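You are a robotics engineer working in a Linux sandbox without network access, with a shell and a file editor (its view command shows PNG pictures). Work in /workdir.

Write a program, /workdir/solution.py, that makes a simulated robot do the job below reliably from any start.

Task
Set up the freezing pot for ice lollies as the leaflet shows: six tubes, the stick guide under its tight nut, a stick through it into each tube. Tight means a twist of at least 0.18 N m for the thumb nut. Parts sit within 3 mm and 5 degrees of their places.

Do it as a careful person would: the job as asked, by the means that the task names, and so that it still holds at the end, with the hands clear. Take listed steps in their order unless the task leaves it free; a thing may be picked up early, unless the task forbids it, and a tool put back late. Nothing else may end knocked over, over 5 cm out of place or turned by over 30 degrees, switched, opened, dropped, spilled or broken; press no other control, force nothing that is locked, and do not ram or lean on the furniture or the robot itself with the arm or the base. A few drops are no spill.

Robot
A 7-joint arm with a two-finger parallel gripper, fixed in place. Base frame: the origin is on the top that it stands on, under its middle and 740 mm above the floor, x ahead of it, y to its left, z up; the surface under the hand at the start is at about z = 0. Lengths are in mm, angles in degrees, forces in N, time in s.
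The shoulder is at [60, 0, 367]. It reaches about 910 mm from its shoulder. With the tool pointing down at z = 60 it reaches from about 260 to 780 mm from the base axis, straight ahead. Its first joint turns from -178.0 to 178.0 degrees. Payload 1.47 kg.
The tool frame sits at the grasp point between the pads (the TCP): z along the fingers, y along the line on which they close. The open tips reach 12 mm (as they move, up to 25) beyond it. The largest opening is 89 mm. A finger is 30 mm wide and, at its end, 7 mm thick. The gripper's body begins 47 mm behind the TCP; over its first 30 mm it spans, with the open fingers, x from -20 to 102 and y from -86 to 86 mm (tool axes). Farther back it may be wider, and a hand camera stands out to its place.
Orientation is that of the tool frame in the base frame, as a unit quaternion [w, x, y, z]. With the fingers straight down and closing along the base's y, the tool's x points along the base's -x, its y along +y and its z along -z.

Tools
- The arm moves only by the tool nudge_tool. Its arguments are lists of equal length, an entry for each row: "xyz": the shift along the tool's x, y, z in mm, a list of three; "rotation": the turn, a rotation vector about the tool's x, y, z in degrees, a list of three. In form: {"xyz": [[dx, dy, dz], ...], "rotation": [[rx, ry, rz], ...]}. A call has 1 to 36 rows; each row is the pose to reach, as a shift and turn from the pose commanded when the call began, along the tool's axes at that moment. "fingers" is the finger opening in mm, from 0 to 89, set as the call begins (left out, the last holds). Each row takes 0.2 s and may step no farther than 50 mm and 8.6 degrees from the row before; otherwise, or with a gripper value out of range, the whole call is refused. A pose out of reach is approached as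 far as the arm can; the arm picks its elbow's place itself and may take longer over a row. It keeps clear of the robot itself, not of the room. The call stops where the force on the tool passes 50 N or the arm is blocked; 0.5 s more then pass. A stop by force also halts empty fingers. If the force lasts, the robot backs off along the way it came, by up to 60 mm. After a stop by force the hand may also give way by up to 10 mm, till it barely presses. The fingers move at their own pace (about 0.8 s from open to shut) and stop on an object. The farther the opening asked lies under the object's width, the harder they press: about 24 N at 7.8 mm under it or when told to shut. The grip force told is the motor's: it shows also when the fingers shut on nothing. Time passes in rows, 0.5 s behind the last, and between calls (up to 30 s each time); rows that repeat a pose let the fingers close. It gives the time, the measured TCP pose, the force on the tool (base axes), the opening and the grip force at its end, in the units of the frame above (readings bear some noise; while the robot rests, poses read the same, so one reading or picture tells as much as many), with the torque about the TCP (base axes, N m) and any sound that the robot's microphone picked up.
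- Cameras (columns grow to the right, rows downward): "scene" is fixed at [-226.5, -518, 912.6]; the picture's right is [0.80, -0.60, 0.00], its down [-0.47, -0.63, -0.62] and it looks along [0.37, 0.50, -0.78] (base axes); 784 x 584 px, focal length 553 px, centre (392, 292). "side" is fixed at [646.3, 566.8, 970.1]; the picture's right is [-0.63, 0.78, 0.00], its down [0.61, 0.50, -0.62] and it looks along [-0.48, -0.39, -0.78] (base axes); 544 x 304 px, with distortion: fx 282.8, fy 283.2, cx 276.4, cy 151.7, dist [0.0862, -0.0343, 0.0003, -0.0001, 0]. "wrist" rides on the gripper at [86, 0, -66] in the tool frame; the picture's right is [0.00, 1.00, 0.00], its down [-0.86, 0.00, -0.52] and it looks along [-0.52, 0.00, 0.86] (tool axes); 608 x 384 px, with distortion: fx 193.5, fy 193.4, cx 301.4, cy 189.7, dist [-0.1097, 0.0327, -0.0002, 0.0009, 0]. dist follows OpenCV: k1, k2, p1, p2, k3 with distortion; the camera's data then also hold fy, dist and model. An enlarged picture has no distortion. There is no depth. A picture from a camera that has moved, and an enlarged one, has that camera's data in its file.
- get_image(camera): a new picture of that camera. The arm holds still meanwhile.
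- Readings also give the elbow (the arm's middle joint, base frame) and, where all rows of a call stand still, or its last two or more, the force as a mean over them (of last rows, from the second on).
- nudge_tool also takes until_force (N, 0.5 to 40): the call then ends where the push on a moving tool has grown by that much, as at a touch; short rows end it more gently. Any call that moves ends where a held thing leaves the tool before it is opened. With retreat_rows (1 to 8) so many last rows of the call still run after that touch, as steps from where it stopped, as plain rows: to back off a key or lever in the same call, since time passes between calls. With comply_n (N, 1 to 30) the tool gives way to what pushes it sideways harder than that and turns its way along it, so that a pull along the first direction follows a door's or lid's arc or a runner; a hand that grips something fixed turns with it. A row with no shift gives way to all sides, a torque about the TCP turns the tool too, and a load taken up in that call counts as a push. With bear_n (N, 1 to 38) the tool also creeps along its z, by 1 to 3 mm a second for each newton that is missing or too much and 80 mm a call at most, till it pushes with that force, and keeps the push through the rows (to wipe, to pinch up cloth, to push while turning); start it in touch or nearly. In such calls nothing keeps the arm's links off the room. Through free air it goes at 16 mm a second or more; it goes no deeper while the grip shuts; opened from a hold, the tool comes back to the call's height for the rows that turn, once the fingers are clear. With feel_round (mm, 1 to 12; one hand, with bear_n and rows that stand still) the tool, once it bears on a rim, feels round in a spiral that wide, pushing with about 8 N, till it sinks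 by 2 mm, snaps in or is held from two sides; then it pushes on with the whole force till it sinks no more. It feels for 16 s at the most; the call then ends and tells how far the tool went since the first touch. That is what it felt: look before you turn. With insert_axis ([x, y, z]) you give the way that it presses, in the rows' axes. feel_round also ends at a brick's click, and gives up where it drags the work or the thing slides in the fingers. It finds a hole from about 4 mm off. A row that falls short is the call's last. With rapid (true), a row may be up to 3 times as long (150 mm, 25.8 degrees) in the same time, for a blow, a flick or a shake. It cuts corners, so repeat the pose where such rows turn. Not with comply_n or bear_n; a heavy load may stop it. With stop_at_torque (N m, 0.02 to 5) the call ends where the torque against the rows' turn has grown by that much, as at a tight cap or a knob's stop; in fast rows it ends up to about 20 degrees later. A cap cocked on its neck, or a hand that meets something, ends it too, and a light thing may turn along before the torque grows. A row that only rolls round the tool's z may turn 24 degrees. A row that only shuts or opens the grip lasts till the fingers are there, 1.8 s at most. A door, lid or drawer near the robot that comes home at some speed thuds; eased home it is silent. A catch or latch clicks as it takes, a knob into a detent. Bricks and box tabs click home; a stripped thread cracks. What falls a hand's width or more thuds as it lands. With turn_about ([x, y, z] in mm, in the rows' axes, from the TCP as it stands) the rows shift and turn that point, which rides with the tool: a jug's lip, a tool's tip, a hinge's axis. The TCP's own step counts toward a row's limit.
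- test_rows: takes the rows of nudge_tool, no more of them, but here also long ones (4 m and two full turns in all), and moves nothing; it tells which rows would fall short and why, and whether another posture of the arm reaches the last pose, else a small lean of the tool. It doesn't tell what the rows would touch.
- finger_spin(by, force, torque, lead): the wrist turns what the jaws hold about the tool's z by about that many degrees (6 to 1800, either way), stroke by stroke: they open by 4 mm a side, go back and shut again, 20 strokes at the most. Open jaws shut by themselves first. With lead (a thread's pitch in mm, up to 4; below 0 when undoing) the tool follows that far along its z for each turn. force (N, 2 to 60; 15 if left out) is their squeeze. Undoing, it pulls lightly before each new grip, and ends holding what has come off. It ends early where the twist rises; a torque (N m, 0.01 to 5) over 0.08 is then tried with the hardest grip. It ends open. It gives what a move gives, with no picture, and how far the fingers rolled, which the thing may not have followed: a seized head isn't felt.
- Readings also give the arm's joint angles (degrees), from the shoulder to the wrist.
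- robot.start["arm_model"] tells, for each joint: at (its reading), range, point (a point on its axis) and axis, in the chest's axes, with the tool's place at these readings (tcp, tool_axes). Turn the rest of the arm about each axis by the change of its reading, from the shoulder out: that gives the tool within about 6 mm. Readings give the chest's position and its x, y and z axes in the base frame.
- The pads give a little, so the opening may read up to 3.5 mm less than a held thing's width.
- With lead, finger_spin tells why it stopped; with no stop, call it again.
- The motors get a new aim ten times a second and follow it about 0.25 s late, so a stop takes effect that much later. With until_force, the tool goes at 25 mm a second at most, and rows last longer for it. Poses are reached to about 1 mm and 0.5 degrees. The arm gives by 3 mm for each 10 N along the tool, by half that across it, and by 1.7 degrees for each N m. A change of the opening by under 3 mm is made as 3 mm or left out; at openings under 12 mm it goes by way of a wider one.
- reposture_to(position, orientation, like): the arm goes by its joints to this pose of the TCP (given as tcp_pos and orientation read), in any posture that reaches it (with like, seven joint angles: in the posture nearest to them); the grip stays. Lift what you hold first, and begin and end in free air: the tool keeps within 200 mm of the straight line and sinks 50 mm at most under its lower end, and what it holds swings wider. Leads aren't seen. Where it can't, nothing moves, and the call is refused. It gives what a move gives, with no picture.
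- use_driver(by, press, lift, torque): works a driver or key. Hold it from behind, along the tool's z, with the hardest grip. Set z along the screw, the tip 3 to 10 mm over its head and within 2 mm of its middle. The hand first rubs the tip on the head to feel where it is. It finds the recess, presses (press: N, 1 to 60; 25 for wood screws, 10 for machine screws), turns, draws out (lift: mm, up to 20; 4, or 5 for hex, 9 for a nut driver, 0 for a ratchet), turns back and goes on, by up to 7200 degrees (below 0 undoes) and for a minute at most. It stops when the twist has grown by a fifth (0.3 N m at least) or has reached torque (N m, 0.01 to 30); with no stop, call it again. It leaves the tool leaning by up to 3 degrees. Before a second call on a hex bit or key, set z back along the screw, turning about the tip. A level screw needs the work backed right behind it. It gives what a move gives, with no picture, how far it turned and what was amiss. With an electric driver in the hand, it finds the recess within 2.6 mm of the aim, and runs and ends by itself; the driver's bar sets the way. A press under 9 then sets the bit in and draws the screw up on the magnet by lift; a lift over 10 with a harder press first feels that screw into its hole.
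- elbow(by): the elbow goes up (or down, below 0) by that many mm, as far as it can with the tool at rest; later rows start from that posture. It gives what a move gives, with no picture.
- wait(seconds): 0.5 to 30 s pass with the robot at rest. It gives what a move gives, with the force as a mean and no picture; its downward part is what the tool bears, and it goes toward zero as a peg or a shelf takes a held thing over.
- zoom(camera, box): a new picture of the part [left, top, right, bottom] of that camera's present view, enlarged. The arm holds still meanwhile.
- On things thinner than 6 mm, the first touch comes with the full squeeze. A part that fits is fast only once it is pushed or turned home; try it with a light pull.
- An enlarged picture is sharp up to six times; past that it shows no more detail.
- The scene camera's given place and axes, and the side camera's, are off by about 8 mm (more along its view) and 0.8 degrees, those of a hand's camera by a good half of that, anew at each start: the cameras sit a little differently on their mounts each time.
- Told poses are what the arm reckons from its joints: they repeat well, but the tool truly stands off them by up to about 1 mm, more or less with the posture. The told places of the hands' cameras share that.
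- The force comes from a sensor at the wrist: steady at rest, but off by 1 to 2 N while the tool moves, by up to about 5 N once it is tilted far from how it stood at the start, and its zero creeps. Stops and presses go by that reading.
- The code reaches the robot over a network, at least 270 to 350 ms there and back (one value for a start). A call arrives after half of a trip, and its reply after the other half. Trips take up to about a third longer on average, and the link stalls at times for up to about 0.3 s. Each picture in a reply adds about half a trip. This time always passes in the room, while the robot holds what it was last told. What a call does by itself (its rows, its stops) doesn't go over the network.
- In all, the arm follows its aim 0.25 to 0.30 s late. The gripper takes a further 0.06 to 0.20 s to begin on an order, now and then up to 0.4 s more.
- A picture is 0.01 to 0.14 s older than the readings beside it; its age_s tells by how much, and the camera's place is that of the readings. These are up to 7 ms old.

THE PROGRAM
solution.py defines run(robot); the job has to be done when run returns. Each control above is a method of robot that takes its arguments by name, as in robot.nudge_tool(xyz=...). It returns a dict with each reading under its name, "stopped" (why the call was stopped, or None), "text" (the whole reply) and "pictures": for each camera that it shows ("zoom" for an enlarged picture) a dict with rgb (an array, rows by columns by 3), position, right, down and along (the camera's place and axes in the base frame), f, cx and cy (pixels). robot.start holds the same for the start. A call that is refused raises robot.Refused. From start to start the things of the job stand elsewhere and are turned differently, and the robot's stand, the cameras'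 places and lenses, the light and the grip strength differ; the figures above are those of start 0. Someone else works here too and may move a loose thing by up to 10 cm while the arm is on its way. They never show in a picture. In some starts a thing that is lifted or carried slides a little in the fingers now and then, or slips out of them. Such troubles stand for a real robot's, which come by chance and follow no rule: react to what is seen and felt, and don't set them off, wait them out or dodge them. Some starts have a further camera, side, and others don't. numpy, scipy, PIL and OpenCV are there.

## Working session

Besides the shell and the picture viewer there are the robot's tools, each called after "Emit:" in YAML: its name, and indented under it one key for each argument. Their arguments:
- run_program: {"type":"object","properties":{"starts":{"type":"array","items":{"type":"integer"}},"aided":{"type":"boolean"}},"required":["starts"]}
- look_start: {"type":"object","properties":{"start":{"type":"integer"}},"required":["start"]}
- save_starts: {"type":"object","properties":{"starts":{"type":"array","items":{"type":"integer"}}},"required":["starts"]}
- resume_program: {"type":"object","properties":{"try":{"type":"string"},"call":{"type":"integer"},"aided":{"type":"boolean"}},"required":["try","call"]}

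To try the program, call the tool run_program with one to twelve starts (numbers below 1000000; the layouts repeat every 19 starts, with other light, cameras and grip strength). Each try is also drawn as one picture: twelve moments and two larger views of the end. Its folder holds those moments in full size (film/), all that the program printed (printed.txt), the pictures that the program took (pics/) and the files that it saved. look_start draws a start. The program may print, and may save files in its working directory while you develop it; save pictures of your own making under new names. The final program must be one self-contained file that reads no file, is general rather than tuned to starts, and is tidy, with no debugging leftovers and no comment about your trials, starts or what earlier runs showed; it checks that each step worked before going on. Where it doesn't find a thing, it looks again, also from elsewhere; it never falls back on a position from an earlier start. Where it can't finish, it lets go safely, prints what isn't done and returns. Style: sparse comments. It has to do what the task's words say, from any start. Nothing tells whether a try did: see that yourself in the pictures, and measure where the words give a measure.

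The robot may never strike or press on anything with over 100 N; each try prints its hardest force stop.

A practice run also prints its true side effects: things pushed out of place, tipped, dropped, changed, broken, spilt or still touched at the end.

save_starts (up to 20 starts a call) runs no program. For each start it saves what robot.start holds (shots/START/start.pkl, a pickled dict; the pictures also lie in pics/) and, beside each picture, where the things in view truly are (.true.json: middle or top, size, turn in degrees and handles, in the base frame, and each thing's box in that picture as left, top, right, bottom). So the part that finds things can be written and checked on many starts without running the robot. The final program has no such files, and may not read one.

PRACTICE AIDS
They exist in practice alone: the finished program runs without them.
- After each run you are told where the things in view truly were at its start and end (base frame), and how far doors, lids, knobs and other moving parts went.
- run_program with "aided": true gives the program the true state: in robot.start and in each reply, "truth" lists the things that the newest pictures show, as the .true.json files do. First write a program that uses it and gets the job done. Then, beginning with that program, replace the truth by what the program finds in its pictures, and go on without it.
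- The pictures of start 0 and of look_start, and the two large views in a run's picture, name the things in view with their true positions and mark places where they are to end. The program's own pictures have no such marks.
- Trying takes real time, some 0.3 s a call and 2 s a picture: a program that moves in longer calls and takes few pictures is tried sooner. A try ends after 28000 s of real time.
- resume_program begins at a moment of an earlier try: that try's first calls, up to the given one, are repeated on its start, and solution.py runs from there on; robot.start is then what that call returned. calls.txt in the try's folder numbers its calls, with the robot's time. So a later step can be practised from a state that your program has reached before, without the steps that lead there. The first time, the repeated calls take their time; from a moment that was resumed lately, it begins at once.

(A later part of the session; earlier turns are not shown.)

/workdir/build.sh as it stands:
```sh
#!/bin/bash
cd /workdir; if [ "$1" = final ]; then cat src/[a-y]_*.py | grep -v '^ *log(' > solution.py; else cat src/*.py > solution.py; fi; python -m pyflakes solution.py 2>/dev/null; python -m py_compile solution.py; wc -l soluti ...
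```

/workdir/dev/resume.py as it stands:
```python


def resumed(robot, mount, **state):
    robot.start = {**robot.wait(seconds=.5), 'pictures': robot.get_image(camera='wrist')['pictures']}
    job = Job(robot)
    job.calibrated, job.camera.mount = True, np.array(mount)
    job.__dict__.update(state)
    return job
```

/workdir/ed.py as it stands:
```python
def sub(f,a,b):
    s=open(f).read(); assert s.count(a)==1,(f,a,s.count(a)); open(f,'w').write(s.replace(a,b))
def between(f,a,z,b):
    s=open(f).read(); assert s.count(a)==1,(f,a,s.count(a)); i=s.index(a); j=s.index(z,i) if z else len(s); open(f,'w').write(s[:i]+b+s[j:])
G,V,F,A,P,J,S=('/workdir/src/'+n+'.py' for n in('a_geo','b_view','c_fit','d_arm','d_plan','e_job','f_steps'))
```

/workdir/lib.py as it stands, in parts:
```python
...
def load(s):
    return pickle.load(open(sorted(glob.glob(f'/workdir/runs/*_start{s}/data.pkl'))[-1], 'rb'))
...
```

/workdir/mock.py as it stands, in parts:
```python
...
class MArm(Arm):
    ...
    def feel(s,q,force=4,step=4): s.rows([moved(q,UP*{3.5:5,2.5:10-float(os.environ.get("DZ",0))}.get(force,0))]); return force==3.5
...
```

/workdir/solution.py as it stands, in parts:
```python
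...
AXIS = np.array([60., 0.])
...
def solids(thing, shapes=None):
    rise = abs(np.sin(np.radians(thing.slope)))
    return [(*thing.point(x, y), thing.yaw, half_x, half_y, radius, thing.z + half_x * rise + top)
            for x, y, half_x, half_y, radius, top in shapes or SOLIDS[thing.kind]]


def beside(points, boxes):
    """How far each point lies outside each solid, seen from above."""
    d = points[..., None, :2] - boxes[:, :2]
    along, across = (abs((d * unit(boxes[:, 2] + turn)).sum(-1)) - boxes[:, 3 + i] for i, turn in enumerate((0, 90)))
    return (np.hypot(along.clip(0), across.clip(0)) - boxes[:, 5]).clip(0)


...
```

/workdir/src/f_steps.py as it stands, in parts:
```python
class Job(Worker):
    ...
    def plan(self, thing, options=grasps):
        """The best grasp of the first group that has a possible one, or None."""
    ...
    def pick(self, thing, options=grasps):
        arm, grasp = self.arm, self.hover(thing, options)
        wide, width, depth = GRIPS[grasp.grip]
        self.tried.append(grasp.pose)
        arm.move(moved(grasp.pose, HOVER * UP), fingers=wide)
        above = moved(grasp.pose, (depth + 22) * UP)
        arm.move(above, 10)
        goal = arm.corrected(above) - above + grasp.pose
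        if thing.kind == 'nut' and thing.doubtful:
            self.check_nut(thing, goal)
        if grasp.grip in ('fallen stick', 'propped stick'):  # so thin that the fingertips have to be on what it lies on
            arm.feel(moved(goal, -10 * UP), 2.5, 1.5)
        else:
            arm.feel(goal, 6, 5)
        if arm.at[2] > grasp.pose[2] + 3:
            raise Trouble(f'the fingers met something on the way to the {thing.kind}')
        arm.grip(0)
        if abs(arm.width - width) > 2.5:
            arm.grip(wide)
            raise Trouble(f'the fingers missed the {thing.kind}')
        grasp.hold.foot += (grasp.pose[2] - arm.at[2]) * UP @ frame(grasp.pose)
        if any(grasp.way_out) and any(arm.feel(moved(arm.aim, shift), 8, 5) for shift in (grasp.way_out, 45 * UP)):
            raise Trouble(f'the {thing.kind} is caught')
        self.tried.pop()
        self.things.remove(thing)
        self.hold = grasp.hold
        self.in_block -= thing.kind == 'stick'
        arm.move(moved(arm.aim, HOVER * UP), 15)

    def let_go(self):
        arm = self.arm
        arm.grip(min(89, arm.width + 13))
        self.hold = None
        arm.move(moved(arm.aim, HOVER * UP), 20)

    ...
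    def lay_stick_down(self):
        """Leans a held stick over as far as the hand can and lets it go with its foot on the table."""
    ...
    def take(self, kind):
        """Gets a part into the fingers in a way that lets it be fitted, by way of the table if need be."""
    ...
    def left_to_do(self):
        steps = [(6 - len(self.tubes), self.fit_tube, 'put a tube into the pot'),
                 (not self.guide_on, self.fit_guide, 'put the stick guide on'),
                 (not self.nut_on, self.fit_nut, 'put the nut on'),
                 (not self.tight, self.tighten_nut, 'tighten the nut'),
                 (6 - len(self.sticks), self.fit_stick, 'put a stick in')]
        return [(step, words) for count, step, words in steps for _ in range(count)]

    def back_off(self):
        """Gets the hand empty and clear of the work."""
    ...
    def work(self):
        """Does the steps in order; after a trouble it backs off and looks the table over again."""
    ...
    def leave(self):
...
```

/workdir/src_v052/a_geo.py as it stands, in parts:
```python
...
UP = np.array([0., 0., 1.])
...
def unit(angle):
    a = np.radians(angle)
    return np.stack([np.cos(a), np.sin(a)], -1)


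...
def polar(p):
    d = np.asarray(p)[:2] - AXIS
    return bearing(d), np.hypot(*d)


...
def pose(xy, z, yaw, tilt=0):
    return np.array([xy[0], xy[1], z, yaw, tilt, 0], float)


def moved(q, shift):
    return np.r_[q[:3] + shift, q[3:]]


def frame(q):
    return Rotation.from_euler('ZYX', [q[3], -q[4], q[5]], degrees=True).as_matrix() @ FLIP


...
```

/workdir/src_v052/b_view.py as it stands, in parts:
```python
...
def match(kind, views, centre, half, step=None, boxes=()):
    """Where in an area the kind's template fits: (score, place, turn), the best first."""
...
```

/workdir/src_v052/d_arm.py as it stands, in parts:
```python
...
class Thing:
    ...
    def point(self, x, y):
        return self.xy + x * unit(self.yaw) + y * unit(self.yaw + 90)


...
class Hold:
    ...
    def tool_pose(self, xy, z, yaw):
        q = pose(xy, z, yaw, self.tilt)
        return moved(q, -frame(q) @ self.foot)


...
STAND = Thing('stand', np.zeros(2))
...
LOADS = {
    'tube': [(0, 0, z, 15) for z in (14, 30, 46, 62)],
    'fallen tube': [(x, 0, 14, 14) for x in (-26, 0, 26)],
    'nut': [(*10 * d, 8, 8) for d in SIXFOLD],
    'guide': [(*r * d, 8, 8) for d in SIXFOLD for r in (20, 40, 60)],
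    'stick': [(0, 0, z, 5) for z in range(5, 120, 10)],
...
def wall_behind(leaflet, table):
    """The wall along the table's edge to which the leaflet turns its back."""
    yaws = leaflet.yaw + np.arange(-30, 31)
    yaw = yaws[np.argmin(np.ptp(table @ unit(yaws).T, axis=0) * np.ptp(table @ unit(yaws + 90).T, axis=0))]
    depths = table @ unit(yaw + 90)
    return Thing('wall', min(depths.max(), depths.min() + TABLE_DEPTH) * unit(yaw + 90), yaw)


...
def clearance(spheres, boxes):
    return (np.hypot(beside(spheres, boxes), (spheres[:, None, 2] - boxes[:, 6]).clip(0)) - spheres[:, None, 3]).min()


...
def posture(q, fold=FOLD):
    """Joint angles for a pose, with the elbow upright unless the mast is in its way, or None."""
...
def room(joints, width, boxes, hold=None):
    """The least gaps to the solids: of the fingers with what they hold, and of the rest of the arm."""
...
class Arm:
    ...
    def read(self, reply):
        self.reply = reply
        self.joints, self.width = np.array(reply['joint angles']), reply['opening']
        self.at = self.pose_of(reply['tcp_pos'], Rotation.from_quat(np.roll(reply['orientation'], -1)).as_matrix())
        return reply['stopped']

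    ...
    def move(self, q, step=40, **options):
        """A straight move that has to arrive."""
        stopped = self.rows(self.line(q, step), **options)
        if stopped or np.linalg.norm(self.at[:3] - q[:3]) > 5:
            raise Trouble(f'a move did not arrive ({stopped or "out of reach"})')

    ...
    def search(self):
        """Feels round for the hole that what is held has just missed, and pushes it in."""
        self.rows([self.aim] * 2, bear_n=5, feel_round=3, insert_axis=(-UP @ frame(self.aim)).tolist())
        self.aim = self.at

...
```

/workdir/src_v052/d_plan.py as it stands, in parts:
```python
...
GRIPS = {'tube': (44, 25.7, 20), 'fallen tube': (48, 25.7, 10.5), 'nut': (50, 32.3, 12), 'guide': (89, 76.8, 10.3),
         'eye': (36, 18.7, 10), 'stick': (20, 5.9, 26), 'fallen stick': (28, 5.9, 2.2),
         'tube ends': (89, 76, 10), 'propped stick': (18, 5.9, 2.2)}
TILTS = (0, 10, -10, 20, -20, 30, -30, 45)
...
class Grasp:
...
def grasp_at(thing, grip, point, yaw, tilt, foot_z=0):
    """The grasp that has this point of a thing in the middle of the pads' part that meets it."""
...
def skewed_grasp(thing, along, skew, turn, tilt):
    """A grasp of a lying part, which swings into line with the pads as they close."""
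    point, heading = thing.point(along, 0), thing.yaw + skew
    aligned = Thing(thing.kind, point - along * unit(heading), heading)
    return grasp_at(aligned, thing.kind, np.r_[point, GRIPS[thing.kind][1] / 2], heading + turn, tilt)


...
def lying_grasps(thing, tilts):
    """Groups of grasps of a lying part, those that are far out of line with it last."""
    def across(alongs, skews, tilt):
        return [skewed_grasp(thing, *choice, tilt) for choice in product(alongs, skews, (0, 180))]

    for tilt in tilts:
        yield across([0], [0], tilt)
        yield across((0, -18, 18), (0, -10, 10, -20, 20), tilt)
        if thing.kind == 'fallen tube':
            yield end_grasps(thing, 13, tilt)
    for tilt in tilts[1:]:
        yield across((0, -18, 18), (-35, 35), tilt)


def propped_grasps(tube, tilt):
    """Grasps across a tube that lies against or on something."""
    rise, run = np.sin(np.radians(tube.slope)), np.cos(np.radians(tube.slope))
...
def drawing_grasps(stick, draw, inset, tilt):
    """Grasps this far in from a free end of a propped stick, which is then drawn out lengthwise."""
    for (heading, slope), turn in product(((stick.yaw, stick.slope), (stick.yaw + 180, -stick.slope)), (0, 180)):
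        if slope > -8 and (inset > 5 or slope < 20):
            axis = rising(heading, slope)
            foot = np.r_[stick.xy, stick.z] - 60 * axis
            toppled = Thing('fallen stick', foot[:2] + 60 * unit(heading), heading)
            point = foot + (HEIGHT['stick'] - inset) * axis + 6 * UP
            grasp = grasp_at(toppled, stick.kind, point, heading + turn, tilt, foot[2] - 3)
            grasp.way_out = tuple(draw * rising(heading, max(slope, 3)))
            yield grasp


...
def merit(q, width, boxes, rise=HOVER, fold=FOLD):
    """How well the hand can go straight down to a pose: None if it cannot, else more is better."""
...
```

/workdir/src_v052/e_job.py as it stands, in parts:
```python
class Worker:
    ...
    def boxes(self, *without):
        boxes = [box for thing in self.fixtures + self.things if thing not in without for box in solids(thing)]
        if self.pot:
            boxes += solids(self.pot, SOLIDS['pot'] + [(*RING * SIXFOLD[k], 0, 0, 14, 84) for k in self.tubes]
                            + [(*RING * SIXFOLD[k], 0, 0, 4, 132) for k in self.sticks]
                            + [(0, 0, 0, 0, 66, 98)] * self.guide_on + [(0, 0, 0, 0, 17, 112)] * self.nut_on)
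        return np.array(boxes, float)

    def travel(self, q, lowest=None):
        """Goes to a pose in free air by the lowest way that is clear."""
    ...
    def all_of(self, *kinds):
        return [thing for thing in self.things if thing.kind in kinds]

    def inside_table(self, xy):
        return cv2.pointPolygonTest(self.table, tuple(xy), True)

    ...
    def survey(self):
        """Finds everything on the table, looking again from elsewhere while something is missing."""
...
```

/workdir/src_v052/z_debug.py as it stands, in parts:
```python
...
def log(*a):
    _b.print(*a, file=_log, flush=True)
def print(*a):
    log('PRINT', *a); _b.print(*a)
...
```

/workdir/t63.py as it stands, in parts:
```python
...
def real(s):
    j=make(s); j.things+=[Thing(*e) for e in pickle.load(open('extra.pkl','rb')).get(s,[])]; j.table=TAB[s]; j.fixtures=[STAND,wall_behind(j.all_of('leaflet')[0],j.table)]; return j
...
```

```bash
cd /workdir && grep -v "^covered\|^False\|^True" runs/053_start203/log.txt | cut -c1-190 | head -40
```

```text
#1 1626s resumed<_run_code [500.0,-93.2,125.3,-12.2,-0.1,0.1] F[-0.4,0.8,0.0] T0.01 w18.8 [-10,17,-2,133,1,30,0]  
#2 pic0 resumed<_run_code 
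RECOVER
#3 1627s grip<back_off<work [500.0,-93.2,125.3,-12.2,-0.0,0.1] F[-0.4,0.8,0.0] T0.02 w32.0 [-10,17,-2,133,1,30,0]  
#4 1630s back_off<work [499.9,-93.2,245.4,-12.2,-0.0,0.1] F[-0.4,0.7,-0.1] T0.01 w32.0 [-10,2,-2,129,0,49,0]  
#5 1632s grip<overview<survey<work [499.9,-93.2,245.1,-12.2,-0.1,0.1] F[-0.4,0.7,-0.1] T0.01 w88.8 [-10,2,-2,129,0,49,0]  
#6 1633s swing<travel<overview<survey<work [500.0,-93.4,350.2,-12.2,0.1,0.1] F[-0.3,1.1,0.0] T0.0 w88.8 [-10,-5,-2,118,0,66,0]  
#7 1635s swing<travel<overview<survey<work [379.0,-142.3,349.5,-24.0,12.2,0.0] F[-0.6,0.7,0.1] T-0.01 w88.8 [-24,-34,0,148,0,55,0]  
#8 pic1 picture<overview<survey<work 
#9 1637s swing<travel<overview<survey<work [409.2,0.2,350.1,0.1,11.9,-0.1] F[-0.7,0.7,0.1] T-0.01 w88.8 [0,-34,0,147,0,55,0]  
#10 1638s swing<travel<overview<survey<work [380.0,142.5,349.7,24.2,11.8,-0.3] F[-0.4,-0.1,0.1] T0.0 w88.8 [24,-34,0,147,0,55,0]  
#11 pic2 picture<overview<survey<work 
#12 1640s swing<travel<overview<survey<work [293.9,261.1,350.7,48.1,11.8,-0.3] F[-0.6,0.7,0.0] T0.0 w88.8 [47,-34,1,147,1,55,-1]  
#13 1642s swing<travel<overview<survey<work [167.7,332.9,350.0,71.8,11.9,0.0] F[-0.3,0.8,0.1] T0.01 w88.8 [71,-34,1,147,1,55,0]  
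#14 pic3 picture<overview<survey<work 
#15 1645s swing<travel<overview<survey<work [205.1,446.7,350.5,72.1,41.9,-0.0] F[-0.5,1.0,0.4] T-0.01 w88.8 [71,-21,2,154,2,5,-2]  
#16 pic4 picture<overview<survey<work 
#17 1647s swing<travel<overview<survey<work [374.8,348.4,350.3,47.9,41.9,0.4] F[-1.3,0.6,0.2] T-0.09 w88.8 [48,-21,0,154,3,5,-2]  
#18 1649s swing<travel<overview<survey<work [488.8,192.0,349.9,23.9,41.8,0.3] F[-1.6,0.7,0.9] T-0.08 w88.8 [26,-21,-2,154,-2,5,2]  
#19 pic5 picture<overview<survey<work 
#20 1651s swing<travel<overview<survey<work [529.6,0.1,349.4,-0.1,41.8,0.1] F[-1.8,0.4,0.8] T-0.02 w88.8 [2,-21,-2,154,-3,5,2]  
#21 1653s swing<travel<overview<survey<work [489.0,-189.9,349.7,-23.8,41.9,-0.0] F[-1.7,0.3,1.2] T0.04 w88.8 [-23,-21,-1,154,0,5,0]  
#22 pic6 picture<overview<survey<work 
#23 1655s swing<travel<overview<survey<work [335.0,-379.8,350.3,-54.3,41.9,0.6] F[-1.4,0.4,1.3] T0.07 w88.8 [-53,-21,-1,154,1,6,-1]  
#24 pic7 picture<overview<survey<work 
#25 1658s swing<travel<overview<survey<work [168.8,-332.4,349.9,-72.1,12.1,-0.2] F[-0.5,0.4,0.0] T0.01 w88.8 [-86,-35,13,147,10,56,-8]  
#26 pic8 picture<overview<survey<work 
wall Thing(kind='wall', xy=array([791.56,   5.02]), yaw=np.float64(270.3636363636364), z=0.0, slope=0.0, doubtful=False)
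#27 1666s swing<travel<look_at_pot<survey<work [322.5,-193.8,305.1,-36.6,8.2,-0.2] F[-0.7,0.3,0.1] T0.01 w88.8 [-46,-34,9,153,6,53,-5]  
#28 1668s swing<travel<look_at_pot<survey<work [358.5,-2.0,261.3,-0.6,3.8,-0.1] F[-0.4,0.6,0.0] T0.01 w88.8 [-4,-33,4,159,3,50,-2]  
#29 1670s swing<travel<look_at_pot<survey<work [274.3,156.6,219.7,35.7,-0.0,-0.1] F[-0.2,0.6,0.0] T0.02 w88.8 [36,-33,1,166,0,47,0]  
#30 pic9 zoom<zoom_on<look_at_pot<survey<work []
#31 1674s grip<hover<pick<take [274.4,156.5,219.6,35.6,0.1,-0.0] F[-0.3,0.6,-0.1] T0.02 w20.0 [35,-33,1,166,1,47,0]  
#32 1676s swing<travel<hover<pick<take [319.0,27.7,222.8,7.7,0.3,0.4] F[-0.2,0.7,0.0] T0.02 w20.0 [6,-35,0,166,1,49,-2]  
#33 1677s swing<travel<hover<pick<take [293.1,-103.1,227.3,-20.2,-0.1,0.1] F[-0.3,0.7,-0.1] T0.01 w20.0 [-23,-37,-1,166,0,50,-3]  
#34 pic10 zoom<zoom_on<look_at<hover<pick []
close Thing(kind='stick block', xy=array([ 250., -128.]), yaw=np.float64(94.73684210526316), z=0.0, slope=0.0, doubtful=False) -> [ 248.89 -130.05] 99.7 0.93 0.96
#35 1680s swing<travel<hover<pick<take [297.6,-144.4,227.6,-29.7,-0.3,0.1] F[-0.2,0.7,-0.1] T0.02 w20.0 [-30,-30,-1,162,-1,48,-1]  
#36 pic11 zoom<zoom_on<look_at<hover<pick []
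close Thing(kind='stick block', xy=array([ 248.89, -130.05]), yaw=np.float64(99.66246983692587), z=0.0, slope=0.0, doubtful=np.False_) -> [ 248.87 -129.38] 99.9 0.92 0.95
```

View /workdir/runs/053_start203/film.png

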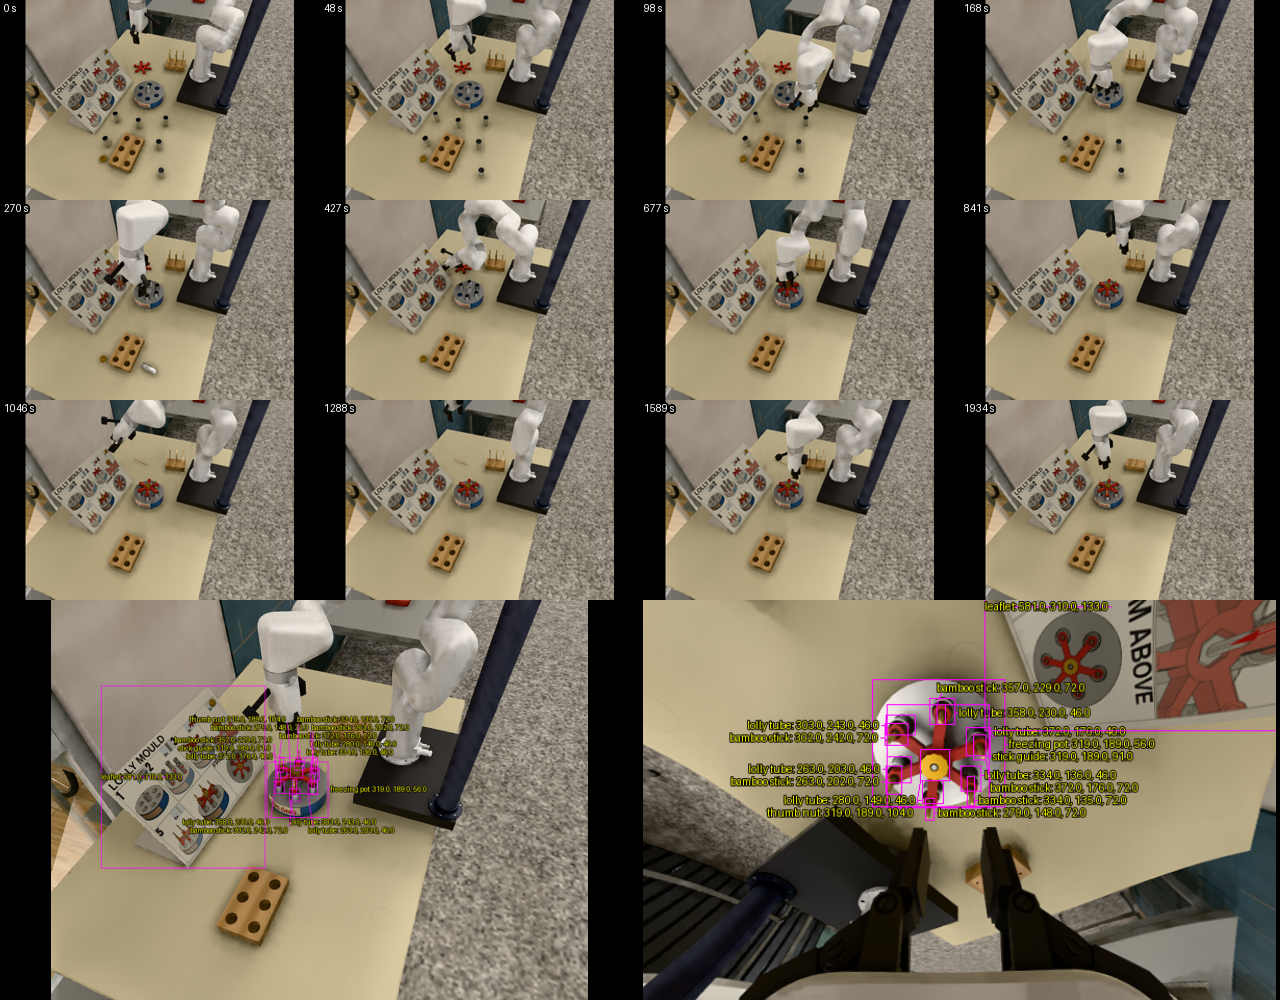

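```bash
cd /workdir && grep "raise_up" runs/053_start203/log.txt | cut -c1-170 | grep "grip<" ; cat > t64.py <<'E'
# fuzz: a part slips somewhere on its way, or something is shifted; real tables
from t63 import *
def scenario(s,seed):
    rng=np.random.default_rng([s,seed]); j=real(s)
    j.pot.xy=j.pot.xy+rng.normal(0,1,2); j.table=(j.table+rng.normal(0,5,2)).astype(np.float32)
    j.fixtures=[STAND,wall_behind(j.all_of('leaflet')[0],j.table)]
    kind=rng.choice(['tube','stick','guide','nut'],p=[.4,.4,.1,.1]); n=rng.integers(6); order=sorted(range(6),key=j.distance_of)
    def gone(*k): j.things=[t for t in j.things if t.kind not in k]
    if kind!='tube': gone('tube','fallen tube'); j.tubes=set(range(6))
    if kind in('nut','stick'): gone('guide'); j.guide_on=True
    if kind=='stick': gone('nut'); j.nut_on=j.tight=True; j.sticks=set(order[:n])
    if kind=='tube': j.tubes=set(order[:n])
    src=sorted(j.all_of(kind,'fallen '+kind),key=lambda t:np.linalg.norm(t.xy-j.pot.xy))[:n+1]
    for t in src: j.things.remove(t)
    B=j.boxes(); k2='fallen '+kind if kind in('tube','stick') else kind
    for _ in range(1000):
        f=rng.choice([0,1,rng.random()]); xy=src[-1].xy*(1-f)+f*j.pot.xy+rng.normal(0,dict(tube=80,stick=60,guide=30,nut=50)[kind],2)
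        t=Thing(k2,xy,rng.uniform(-180,180)); L=np.array(LOADS[k2],float)
        sp=np.array([[*t.point(x,y),z,r] for x,y,z,r in L])
        if j.inside_table(xy)>40 and clearance(sp,B)>0: break
    j.things.append(t); desc=f'{s} {seed} {kind}{n} at {xy.round()} yaw {t.yaw:.0f} r{polar(xy)[1]:.0f} gap {clearance(sp,B):.0f}'
    return j,kind,desc
def two(a):
    j,kind,desc=scenario(*a)
    try:
        while j.left_to_do() and j.left_to_do()[0][0].__name__ in('fit_'+kind,): j.left_to_do()[0][0]()
    except Trouble as e: return desc+' !! '+str(e)+' | '+' '.join(j.out)
    return None
if __name__=='__main__':
    a,b=map(int,sys.argv[1:3]); jobs=[(s,k) for k in range(a,b) for s in range(19)]; bad=0
    with Pool(2) as p:
        for l in p.imap(two,jobs):
            if l: print(l,flush=True); bad+=1
    print(bad,'of',len(jobs))
E
DZ=1 OMP_NUM_THREADS=1 timeout 570 python t64.py 0 16
```

```text
#124 1847s grip<hover<pick<raise_up [330.2,132.9,219.9,101.9,0.1,-0.1] F[-0.5,0.6,0.2] T0.01 w28.1 [26,-24,0,159,0,44,-76]  
#131 1863s grip<pick<raise_up<take [499.6,-93.6,24.9,-12.1,-0.1,-0.0] F[-0.3,0.6,1.0] T0.02 w5.6 [-12,34,0,130,0,16,0]  
#138 1879s grip<let_go<put_down<raise_up [616.6,-296.0,25.3,-28.0,0.2,0.1] F[-0.3,0.6,0.5] T0.01 w18.8 [-27,57,-1,83,1,40,-1]  
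#146 1897s grip<pick<raise_up<take [571.1,-271.1,27.3,-28.2,49.9,-0.3] F[-1.9,0.3,1.9] T0.08 w5.6 [-28,59,1,124,1,-52,-1]  
4 0 stick1 at [316.  99.] yaw 16 r275 gap 1 !! no stick was found that the hand can get at | s s s s
5 1 stick3 at [ 363. -164.] yaw 177 r345 gap 5 !! no stick was found that the hand can get at | s s
7 1 stick3 at [ 360. -256.] yaw -105 r394 gap 11 !! no stick was found that the hand can get at | s s
5 2 tube3 at [192. -17.] yaw 146 r133 gap 1 !! no tube was found that the hand can get at | t t
7 2 tube1 at [225. 125.] yaw 100 r207 gap 22 !! no tube was found that the hand can get at | t t t t30
15 2 stick0 at [297.  75.] yaw 6 r249 gap 18 !! no stick was found that the hand can get at | s s s s s
2 4 stick5 at [ 790. -405.] yaw -151 r835 gap 36 !! no stick was found that the hand can get at | 
3 5 stick1 at [312.  64.] yaw 148 r260 gap 8 !! no stick was found that the hand can get at | s s s s
6 5 stick2 at [ 350. -214.] yaw 68 r361 gap 2 !! no stick was found that the hand can get at | s s s
7 5 stick2 at [240. 137.] yaw 108 r226 gap 17 !! no stick was found that the hand can get at | s s s
8 5 stick2 at [ 236. -371.] yaw 23 r411 gap 0 !! no stick was found that the hand can get at | s s s
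16 6 stick5 at [152. -83.] yaw 85 r124 gap 3 !! no stick was found that the hand can get at | 
2 7 tube0 at [ 629. -340.] yaw -116 r663 gap 8 !! no tube was found that the hand can get at | t t t t F-20 F50 t
5 7 tube5 at [183. -58.] yaw -138 r136 gap 8 !! no tube was found that the hand can get at | 
18 9 stick4 at [ 139. -315.] yaw 127 r325 gap 0 !! no stick was found that the hand can get at | s
4 10 tube5 at [376. 790.] yaw 33 r851 gap 118 !! no tube was found that the hand can get at | 
5 10 tube5 at [876. -14.] yaw 110 r816 gap 70 !! no tube was found that the hand can get at | 
17 10 nut3 at [242.  41.] yaw -81 r187 gap 11 !! no nut was found that the hand can get at | 
11 11 stick0 at [  59. -241.] yaw -144 r241 gap 21 !! no stick was found that the hand can get at | s s s s s
0 12 stick0 at [281. -15.] yaw 133 r221 gap 18 !! no stick was found that the hand can get at | s s s s s
12 12 tube1 at [543.  23.] yaw 102 r483 gap 0 !! no tube was found that the hand can get at | t-10 t t t
2 13 tube2 at [ 638. -292.] yaw 66 r647 gap 5 !! no tube was found that the hand can get at | t t F-20 F50 t
7 13 stick2 at [309.  67.] yaw -168 r258 gap 6 !! no stick was found that the hand can get at | s s s
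0 14 stick2 at [501.  37.] yaw 95 r443 gap 14 !! no stick was found that the hand can get at | s s s
8 15 stick4 at [323.  12.] yaw -27 r263 gap 24 !! no stick was found that the hand can get at | s
11 15 stick3 at [  83. -165.] yaw 8 r167 gap 17 !! no stick was found that the hand can get at | s s
26 of 304
```

```bash
cd /workdir && ./build.sh final && diff solution.py final_v052.py; cat > t65.py <<'E'
# draw the failed scenarios from above
from t64 import *
F=[tuple(map(int,a.split(','))) for a in sys.argv[1:]]
tiles=[]
for s,k in F:
    j,kind,desc=scenario(s,k); t=j.things[-1]; im=np.full((260,260,3),255,np.uint8)
    g=np.stack(np.meshgrid(np.arange(260),np.arange(260)),-1); P=t.xy+np.stack([130-g[...,1],130-g[...,0]],-1)*1.6
    B=j.boxes(t); H=np.where(beside(P,B)<=0,B[:,6],0).max(-1); im[H>0]=(220-np.clip(H[H>0],0,260)*.7)[:,None]
    im[(beside(P,np.array(solids(t),float))<=0).any(-1)]=(255,0,0)
    R=np.linalg.norm(P-AXIS,axis=-1); im[(abs(R%100)<1.6)]=(0,160,255)
    cv2.putText(im,f'{s},{k} r{polar(t.xy)[1]:.0f}',(3,14),0,.5,(0,120,0),1); im[0]=0; im[:,0]=0; tiles.append(im)
while len(tiles)%6: tiles.append(tiles[0]*0)
from PIL import Image
Image.fromarray(np.vstack([np.hstack(tiles[i:i+6]) for i in range(0,len(tiles),6)])).save('o.png')
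E
DZ=1 python t65.py 4,0 5,1 7,1 5,2 7,2 15,2 2,4 3,5 6,5 7,5 8,5 16,6 2,7 5,7 18,9 17,10 11,11 0,12 12,12 2,13 7,13 0,14 8,15 11,15
```

```text
1689 solution.py
1402c1402
<         """Clear places on the table, first the roomy ones that the hand reaches well."""
---
>         """Clear places on the table that the hand reaches well, the roomiest first."""
1404c1404
<         places = [AXIS + r * unit(azimuth) for r in range(300, 760, 30) for azimuth in range(-100, 101, 4)]
---
>         places = [AXIS + r * unit(azimuth) for r in range(300, 560, 30) for azimuth in range(-100, 101, 4)]
1408,1409c1408
<             way = np.linalg.norm(xy - self.arm.at[:2]) / 30 + max(0, polar(xy)[1] - 540) / 2
<             return None if free < 20 else min(free, 110) - way
---
>             return None if free < 20 else min(free, 110) - np.linalg.norm(xy - self.arm.at[:2]) / 30
```

View /workdir/o.png

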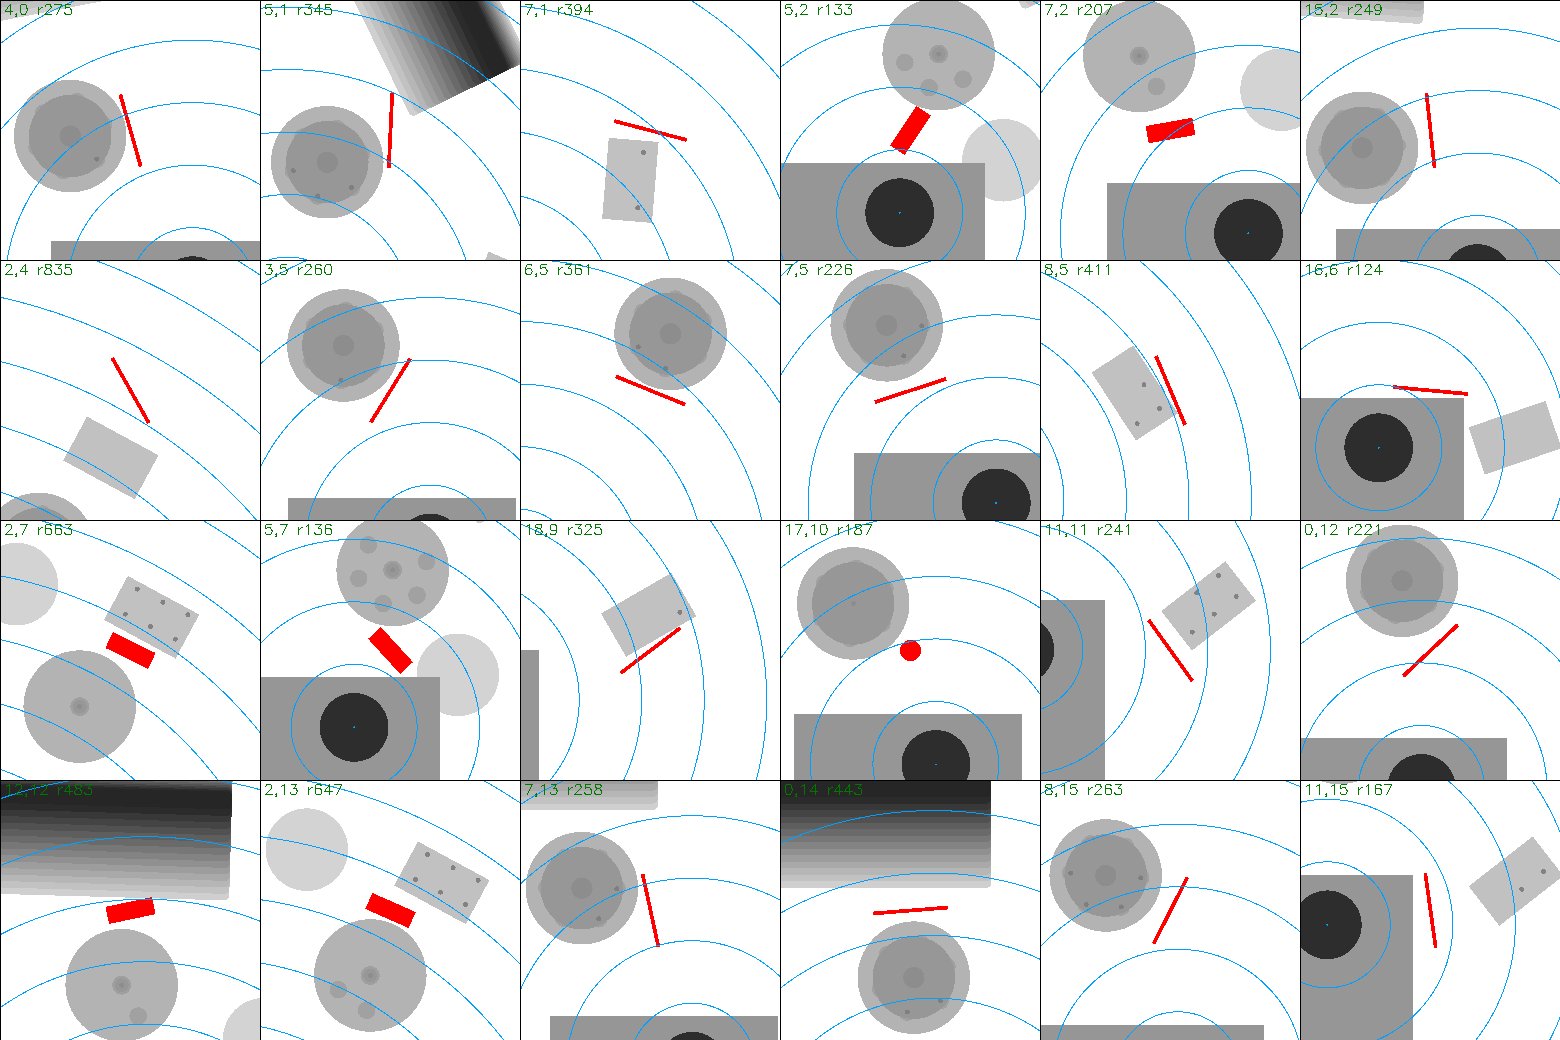

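```bash
cd /workdir && cat > t66.py <<'E'
# which extra grasps would reach the parts that have none now
from t64 import *
def cases(a):
    j,kind,desc=scenario(*a); t=j.things[-1]
    # the other parts of its kind can be fitted first, except the last place
    if j.plan(t): return None
    j.things=[u for u in j.things if u is t or u.kind not in(kind,)]
    if j.plan(t): return None
    return a,kind,desc
if __name__=='__main__':
    jobs=[(s,k) for k in range(0,70) for s in range(19)]
    with Pool(2) as p: R=[r for r in p.imap(cases,jobs) if r]
    pickle.dump(R,open('hard.pkl','wb')); print(len(R),'of',len(jobs),Counter(str(r[1]) for r in R))
E
time DZ=1 OMP_NUM_THREADS=1 timeout 570 python t66.py
```

```text
74 of 1330 Counter({'stick': 53, 'tube': 17, 'nut': 4})
real	0m55.468s
user	1m48.886s
sys	0m0.486s
```

```bash
cd /workdir && cat > t67.py <<'E'
from t64 import *
R=pickle.load(open('hard.pkl','rb'))
def opts(t,alongs,skews,tilts,rolls=(0,)):
    for tilt,al,sk,turn,roll in product(tilts,alongs,skews,(0,180),rolls):
        g=skewed_grasp(t,al,sk,turn,tilt)
        if roll:
            c=np.r_[t.point(al,0),GRIPS[t.kind][1]/2]; inside=(c-g.pose[:3])@frame(g.pose); g.pose=g.pose.copy(); g.pose[5]=roll
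            g.pose[:3]=c-frame(g.pose)@inside
        yield g
def ok(j,t,G,w):
    B=j.boxes(t)
    for g in G:
        if merit(g.pose,w,B) is not None and room(posture(g.pose),g.hold.width,B,g.hold)[0]>-4: return True
    return False
T=list(TILTS)+[60]
def one(r):
    a,kind,desc=r
    if kind=='nut': return desc,''
    j,kind,desc=scenario(*a); t=j.things[-1]; j.things=[u for u in j.things if u is t or u.kind not in(kind,)]
    w=GRIPS[t.kind][0]; far=(36,-36,54,-54) if kind=='stick' else (30,-30); nar=16 if kind=='stick' else 38
    res=[ok(j,t,opts(t,far,(0,),T),w), ok(j,t,opts(t,far,(0,),T),nar), ok(j,t,opts(t,far+(0,18,-18),(0,-10,10),T),nar),
         ok(j,t,opts(t,far,(0,20,-20,35,-35),T),w), ok(j,t,opts(t,far+(0,),(0,),(-45,-60)),w),
         ok(j,t,opts(t,far+(0,),(0,),T,(10,-10,20,-20)),nar)]
    return desc,''.join('Y' if x else '.' for x in res)
with Pool(2) as p: O=p.map(one,R)
for kind in('stick','tube'):
    A=np.array([[c=='Y' for c in o] for d,o in O if kind in d]); print(kind,len(A),A.sum(0),A.any(1).sum(),(A[:,2]|A[:,3]).sum())
for d,o in O:
    if 'Y' not in o[:4]: print(o,d)
E
time DZ=1 OMP_NUM_THREADS=1 timeout 570 python t67.py
```

```text
stick 53 [25 27 31 28  0 43] 43 32
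tube 17 [0 0 0 1 0 5] 5 1
.....Y 4 0 stick1 at [316.  99.] yaw 16 r275 gap 1
.....Y 5 1 stick3 at [ 363. -164.] yaw 177 r345 gap 5
.....Y 5 2 tube3 at [192. -17.] yaw 146 r133 gap 1
...... 7 2 tube1 at [225. 125.] yaw 100 r207 gap 22
...... 2 4 stick5 at [ 790. -405.] yaw -151 r835 gap 36
.....Y 3 5 stick1 at [312.  64.] yaw 148 r260 gap 8
.....Y 6 5 stick2 at [ 350. -214.] yaw 68 r361 gap 2
...... 7 5 stick2 at [240. 137.] yaw 108 r226 gap 17
...... 16 6 stick5 at [152. -83.] yaw 85 r124 gap 3
...... 2 7 tube0 at [ 629. -340.] yaw -116 r663 gap 8
...... 5 7 tube5 at [183. -58.] yaw -138 r136 gap 8
.....Y 4 10 tube5 at [376. 790.] yaw 33 r851 gap 118
 17 10 nut3 at [242.  41.] yaw -81 r187 gap 11
...... 12 12 tube1 at [543.  23.] yaw 102 r483 gap 0
...... 2 13 tube2 at [ 638. -292.] yaw 66 r647 gap 5
...... 0 14 stick2 at [501.  37.] yaw 95 r443 gap 14
.....Y 11 15 stick3 at [  83. -165.] yaw 8 r167 gap 17
.....Y 15 16 stick1 at [172. -11.] yaw 78 r112 gap 16
...... 7 18 tube2 at [423.  99.] yaw -151 r376 gap 2
...... 12 20 tube2 at [528.  74.] yaw -73 r474 gap 8
...... 2 23 stick3 at [ 769. -437.] yaw 49 r833 gap 51
 0 28 nut1 at [173.  24.] yaw 161 r115 gap 15
...... 5 31 tube2 at [182. -86.] yaw 166 r149 gap 2
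...... 4 33 tube5 at [507. 772.] yaw -141 r892 gap 173
...... 3 37 stick3 at [421. 229.] yaw -22 r428 gap 3
.....Y 2 38 stick5 at [ 562. -362.] yaw -175 r619 gap 10
.....Y 16 40 tube3 at [882. -85.] yaw -64 r827 gap 115
...... 7 42 stick5 at [266. 227.] yaw 55 r306 gap 1
...... 12 43 tube5 at [542. -31.] yaw -101 r483 gap 1
.....Y 7 46 stick3 at [ 297. -168.] yaw -4 r291 gap 13
.....Y 4 49 stick4 at [352.  99.] yaw 34 r308 gap 12
...... 2 50 stick3 at [ 814. -445.] yaw 51 r875 gap 95
...... 8 50 stick2 at [ 211. -268.] yaw 34 r307 gap 5
.....Y 8 51 tube3 at [201. 419.] yaw 108 r442 gap 1
.....Y 0 53 stick0 at [306. -42.] yaw -29 r250 gap 13
 15 53 nut4 at [163. 238.] yaw 173 r260 gap 9
.....Y 13 54 stick1 at [337.  93.] yaw -173 r292 gap 3
 8 55 nut4 at [237.  71.] yaw -34 r191 gap 42
...... 13 55 tube4 at [436. 194.] yaw -85 r423 gap 13
...... 15 63 stick0 at [170. 142.] yaw -82 r180 gap 11
...... 13 65 tube4 at [193. 161.] yaw -87 r209 gap 21
real	0m23.963s
user	0m44.828s
sys	0m0.085s
```

```bash
cd /workdir && python - <<'E'
import glob,re
seen=set()
for f in sorted(glob.glob('runs/*/log.txt')):
    L=open(f).read().split('\n')
    if any('STAGED' in l or l.startswith('RECOVER') for l in L): continue
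    last=None
    for i,l in enumerate(L):
        if 'grip<pick' in l: last=l
        if l.startswith('#') and 'left the tool' in l:
            m=re.match(r'#\d+ (\d+)s (\S+) \[(.*?)\]',l); w=re.search(r' w([\d.]+)',last).group(1) if last else '?'
            p=re.match(r'#\d+ (\d+)s (\S+) \[(.*?)\]',last) if last else None
            key=(f.split('start')[1],w[:2],m.group(2))
            if key in seen or not p: continue
            seen.add(key); print(f.split('/')[1],'w',w,'dt',int(m.group(1))-int(p.group(1)),m.group(2)[:34],[round(float(v)) for v in m.group(3).split(',')[:3]])
E
```

```text
016_start51 w 25.5 dt 2 move<pick<take<fit_tube [286, 404, 156]
021_start100 w 25.6 dt 3 move<pick<take<insert [357, 84, 182]
021_start100 w 18.4 dt 7 swing<travel<put_down<take<insert [329, -473, 187]
021_start79 w 26.0 dt 2 move<pick<take<insert [650, 86, 141]
021_start79 w 25.6 dt 6 swing<travel<look_at_pot<insert<fi [538, 348, 273]
021_start79 w 25.2 dt 2 move<pick<raise_up<take [447, -53, 131]
022_start119 w 25.6 dt 2 move<pick<take<insert [452, -2, 182]
022_start119 w 25.6 dt 5 swing<travel<look_at_pot<insert<fi [380, 126, 248]
022_start119 w 26.0 dt 2 move<pick<take<insert [514, 275, 170]
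022_start119 w 25.2 dt 0 grip<pick<raise_up<take [433, -46, 31]
025_start101 w 25.2 dt 17 feel<insert<fit_tube<work [420, -214, 117]
025_start101 w 26.0 dt 2 move<pick<take<insert [471, -628, 157]
025_start101 w 26.0 dt 2 move<pick<raise_up<take [451, -30, 108]
025_start101 w 76.4 dt 2 move<pick<take<insert [481, 7, 119]
025_start105 w 18.7 dt 2 move<pick<take<insert [308, 20, 83]
025_start128 w 6.1 dt 9 swing<travel<look_at_pot<insert<fi [399, 51, 271]
025_start128 w 5.6 dt 9 move<lay_stick_down<back_off<work [360, 384, 116]
025_start97 w 25.5 dt 2 move<pick<take<insert [544, 136, 142]
025_start97 w 25.3 dt 12 move<put_down<raise_up<take [424, 305, 53]
025_start97 w 25.5 dt 12 move<put_down<take<insert [439, 275, 164]
028_start102 w 32.9 dt 5 move<put_down<step<work [75, 420, 96]
028_start99 w 32.8 dt 2 move<pick<take<stand_nut [154, 334, 104]
028_start99 w 32.0 dt 4 swing<travel<put_down<stand_nut<fi [100, 356, 127]
030_start102 w 32.5 dt 6 swing<travel<stand_nut<first<work [-79, 613, 95]
031_start147 w 5.9 dt 2 move<pick<take<insert [61, -390, 205]
035_start155 w 25.5 dt 2 move<pick<take<insert [625, 16, 152]
036_start175 w 25.2 dt 5 swing<travel<look_at_pot<insert<fi [268, 287, 242]
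036_start175 w 26.0 dt 5 swing<travel<look_at_pot<insert<fi [315, 252, 257]
036_start175 w 26.0 dt 4 swing<travel<put_down<raise_up<tak [254, 368, 178]
036_start175 w 32.5 dt 2 move<pick<take<insert [382, 541, 121]
036_start175 w 6.0 dt 7 swing<travel<look_at_pot<insert<fi [301, 135, 271]
036_start178 w 25.6 dt 2 move<pick<take<insert [282, 387, 181]
```

```bash
cd /workdir && python - <<'E'
from ed import *
sub(P,"'propped stick': (18, 5.9, 2.2)}","'cramped stick': (18, 5.9, 2.2)}")
sub(P,"grasp_at(toppled, stick.kind, point,","grasp_at(toppled, 'cramped stick', point,")
sub(S,"if grasp.grip in ('fallen stick', 'propped stick'):","if grasp.grip in ('fallen stick', 'cramped stick'):")
sub(P,"""        yield across((0, -18, 18), (-35, 35), tilt)
""","""        yield across((0, -18, 18), (-35, 35), tilt)
    for tilt in tilts if thing.kind == 'fallen stick' else ():
        yield [grasp_at(thing, 'cramped stick', np.r_[thing.point(along, 0), 3], thing.yaw + turn, tilt)
               for along, turn in product(range(-54, 55, 18), (0, 180))]
""")
sub(P,'"""Groups of grasps of a lying part, those that are far out of line with it last."""','"""Groups of grasps of a lying part, those that are far out of line with it or off its middle last."""')
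E
grep -n "propped stick'" src/*.py | cut -c1-150; cp hard.pkl hard0.pkl; DZ=1 OMP_NUM_THREADS=1 timeout 200 python t66.py;  DZ=1 OMP_NUM_THREADS=1 timeout 370 python t64.py 0 16 | cut -c1-120; cat stage.sh; cat dev/stickrec.py; ls dev
```

```text
src/d_arm.py:39:    'propped stick': [(0, 0, 60, 5, 0, 6)],
src/d_plan.py:102:        elif thing.kind == 'propped stick':
src/e_job.py:135:        return max(0, 6 - len(self.sticks) - self.in_block - len(self.all_of('fallen stick', 'propped stick')))
src/e_job.py:152:                log('propped stick', round(score, 2), stick, len(views))
src/e_job.py:155:                self.things.append(Thing('propped stick', stick[:2], stick[3], stick[2], stick[4]))
src/f_steps.py:221:                if kind == 'stick' and (thing := first('propped stick', grasps) or first('fallen stick', grasps)):
47 of 1330 Counter({'stick': 26, 'tube': 17, 'nut': 4})
4 0 stick1 at [316.  99.] yaw 16 r275 gap 1 !! no stick was found that the hand can get at | s s s s
5 1 stick3 at [ 363. -164.] yaw 177 r345 gap 5 !! no stick was found that the hand can get at | s s
5 2 tube3 at [192. -17.] yaw 146 r133 gap 1 !! no tube was found that the hand can get at | t t
7 2 tube1 at [225. 125.] yaw 100 r207 gap 22 !! no tube was found that the hand can get at | t t t t30
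2 4 stick5 at [ 790. -405.] yaw -151 r835 gap 36 !! no stick was found that the hand can get at | 
3 5 stick1 at [312.  64.] yaw 148 r260 gap 8 !! no stick was found that the hand can get at | s s s s
6 5 stick2 at [ 350. -214.] yaw 68 r361 gap 2 !! no stick was found that the hand can get at | s s s
7 5 stick2 at [240. 137.] yaw 108 r226 gap 17 !! no stick was found that the hand can get at | s s s
8 5 stick2 at [ 236. -371.] yaw 23 r411 gap 0 !! no stick was found that the hand can get at | s s s
16 6 stick5 at [152. -83.] yaw 85 r124 gap 3 !! no stick was found that the hand can get at | 
2 7 tube0 at [ 629. -340.] yaw -116 r663 gap 8 !! no tube was found that the hand can get at | t t t t F-20 F50 t
5 7 tube5 at [183. -58.] yaw -138 r136 gap 8 !! no tube was found that the hand can get at | 
4 10 tube5 at [376. 790.] yaw 33 r851 gap 118 !! no tube was found that the hand can get at | 
5 10 tube5 at [876. -14.] yaw 110 r816 gap 70 !! no tube was found that the hand can get at | 
17 10 nut3 at [242.  41.] yaw -81 r187 gap 11 !! no nut was found that the hand can get at | 
0 12 stick0 at [281. -15.] yaw 133 r221 gap 18 !! no stick was found that the hand can get at | s s s s s
#!/bin/bash
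# stage.sh START SEED addon
cd /workdir; ./build.sh >/dev/null
m=$(grep -m1 "^mount" runs/036_start$1/log.txt | sed -E 's/^mount \[ *([^]]*)\].*/\1/; s/ +$//; s/ +/, /g')
{ echo "MOUNT, SEED = [$m], $2"; cat dev/resume.py dev/$3.py; } >> solution.py; python -m py_compile solution.py; grep "^MOUNT" solution.py


def _run(robot):
    job = resumed(robot, MOUNT, tubes=set(range(6)), guide_on=True, nut_on=True, tight=True)
    arm, rng = job.arm, np.random.default_rng(SEED)
    job.back_off(); job.survey()
    block = job.all_of('stick block')[0]
    plan = {0: ['pot', 'fit', 'pot'], 1: ['fit', 'pot', 'block'], 2: ['fit', 'fit', 'fit', 'pot'], 3: ['block', 'pot']}[SEED % 4]
    for n, mode in enumerate(plan):
        try:
            if mode == 'fit':
                job.fit_stick(); continue
            job.take('stick')
            at = block.xy if mode == 'block' else job.pot.xy
            for _ in range(50):
                lean = Hold('stick', job.hold.foot, rng.uniform(-30, 30) if mode == 'block' else rng.uniform(-12, 12))
                q = lean.tool_pose(at + rng.uniform(10, 70) * unit(rng.uniform(0, 360)), 55 if mode == 'block' else 135, polar(at)[0] + rng.uniform(-90, 90))
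                if merit(q, 20, job.boxes()) is not None and min(room(posture(q), 6, job.boxes(), job.hold)) > 4: break
            job.travel(moved(q, 90 * UP * (mode == 'block'))); arm.feel(q, 2, 5)
            arm.grip(22)
            job.hold = None
            arm.rows([arm.aim] * 6); arm.move(moved(arm.aim, 70 * UP))
            log('STAGED', n)
        except Trouble as e:
            print(e); job.back_off()
    log('RECOVER')
    job.work(); job.leave()
    print('left', len(job.left_to_do()))
drops.py
edge.py
fardrop.py
farprobe.py
probe.py
reach.py
resume.py
scenario.py
stickdrops.py
stickrec.py
```

```bash
cd /workdir && cat > dev/cramped.py <<'E'


def _run(robot):
    job = resumed(robot, MOUNT, tubes=set(range(6)), guide_on=True, nut_on=True, tight=True)
    arm, rng = job.arm, np.random.default_rng(SEED)
    job.back_off(); job.survey()
    block = job.all_of('stick block')[0]
    def ends(thing):
        yield [grasp_at(thing, 'cramped stick', np.r_[thing.point(a, 0), 3], thing.yaw + t, 0) for a in (-54, 54) for t in (0, 180)]
    for support in block, job.pot:
        job.take('stick'); job.lay_stick_down(); job.survey()
        job.pick(job.all_of('fallen stick')[-1] if support is block else min(job.all_of('fallen stick'), key=lambda t: -np.linalg.norm(t.xy - block.xy)), ends)
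        hold, boxes = job.hold, job.boxes()
        for _ in range(3000):
            t = Thing('fallen stick', support.xy + rng.uniform(50, 125) * unit(rng.uniform(0, 360)), rng.uniform(-180, 180))
            q = hold.tool_pose(t.xy, 0, t.yaw - hold.turn)
            if merit(q, 19, boxes) is not None and room(posture(q), 6, boxes, hold)[0] > 3 and job.plan(t).grip == 'cramped stick': break
        else:
            print('no place'); job.back_off(); continue
        job.travel(moved(q, 110 * UP)); arm.move(moved(q, 20 * UP), 10); arm.feel(moved(q, -4 * UP), 3, 2); job.let_go()
        job.things.append(t); log('STAGED', t); print('staged', t.xy.round(), round(t.yaw))
    log('RECOVER')
    job.work(); job.leave()
    print('left', len(job.left_to_do()))
E
./stage.sh 172 1 cramped
```

```text
MOUNT, SEED = [-7.01, 7.05, -7.65, -0.12, -0.35, 0.38], 1
```

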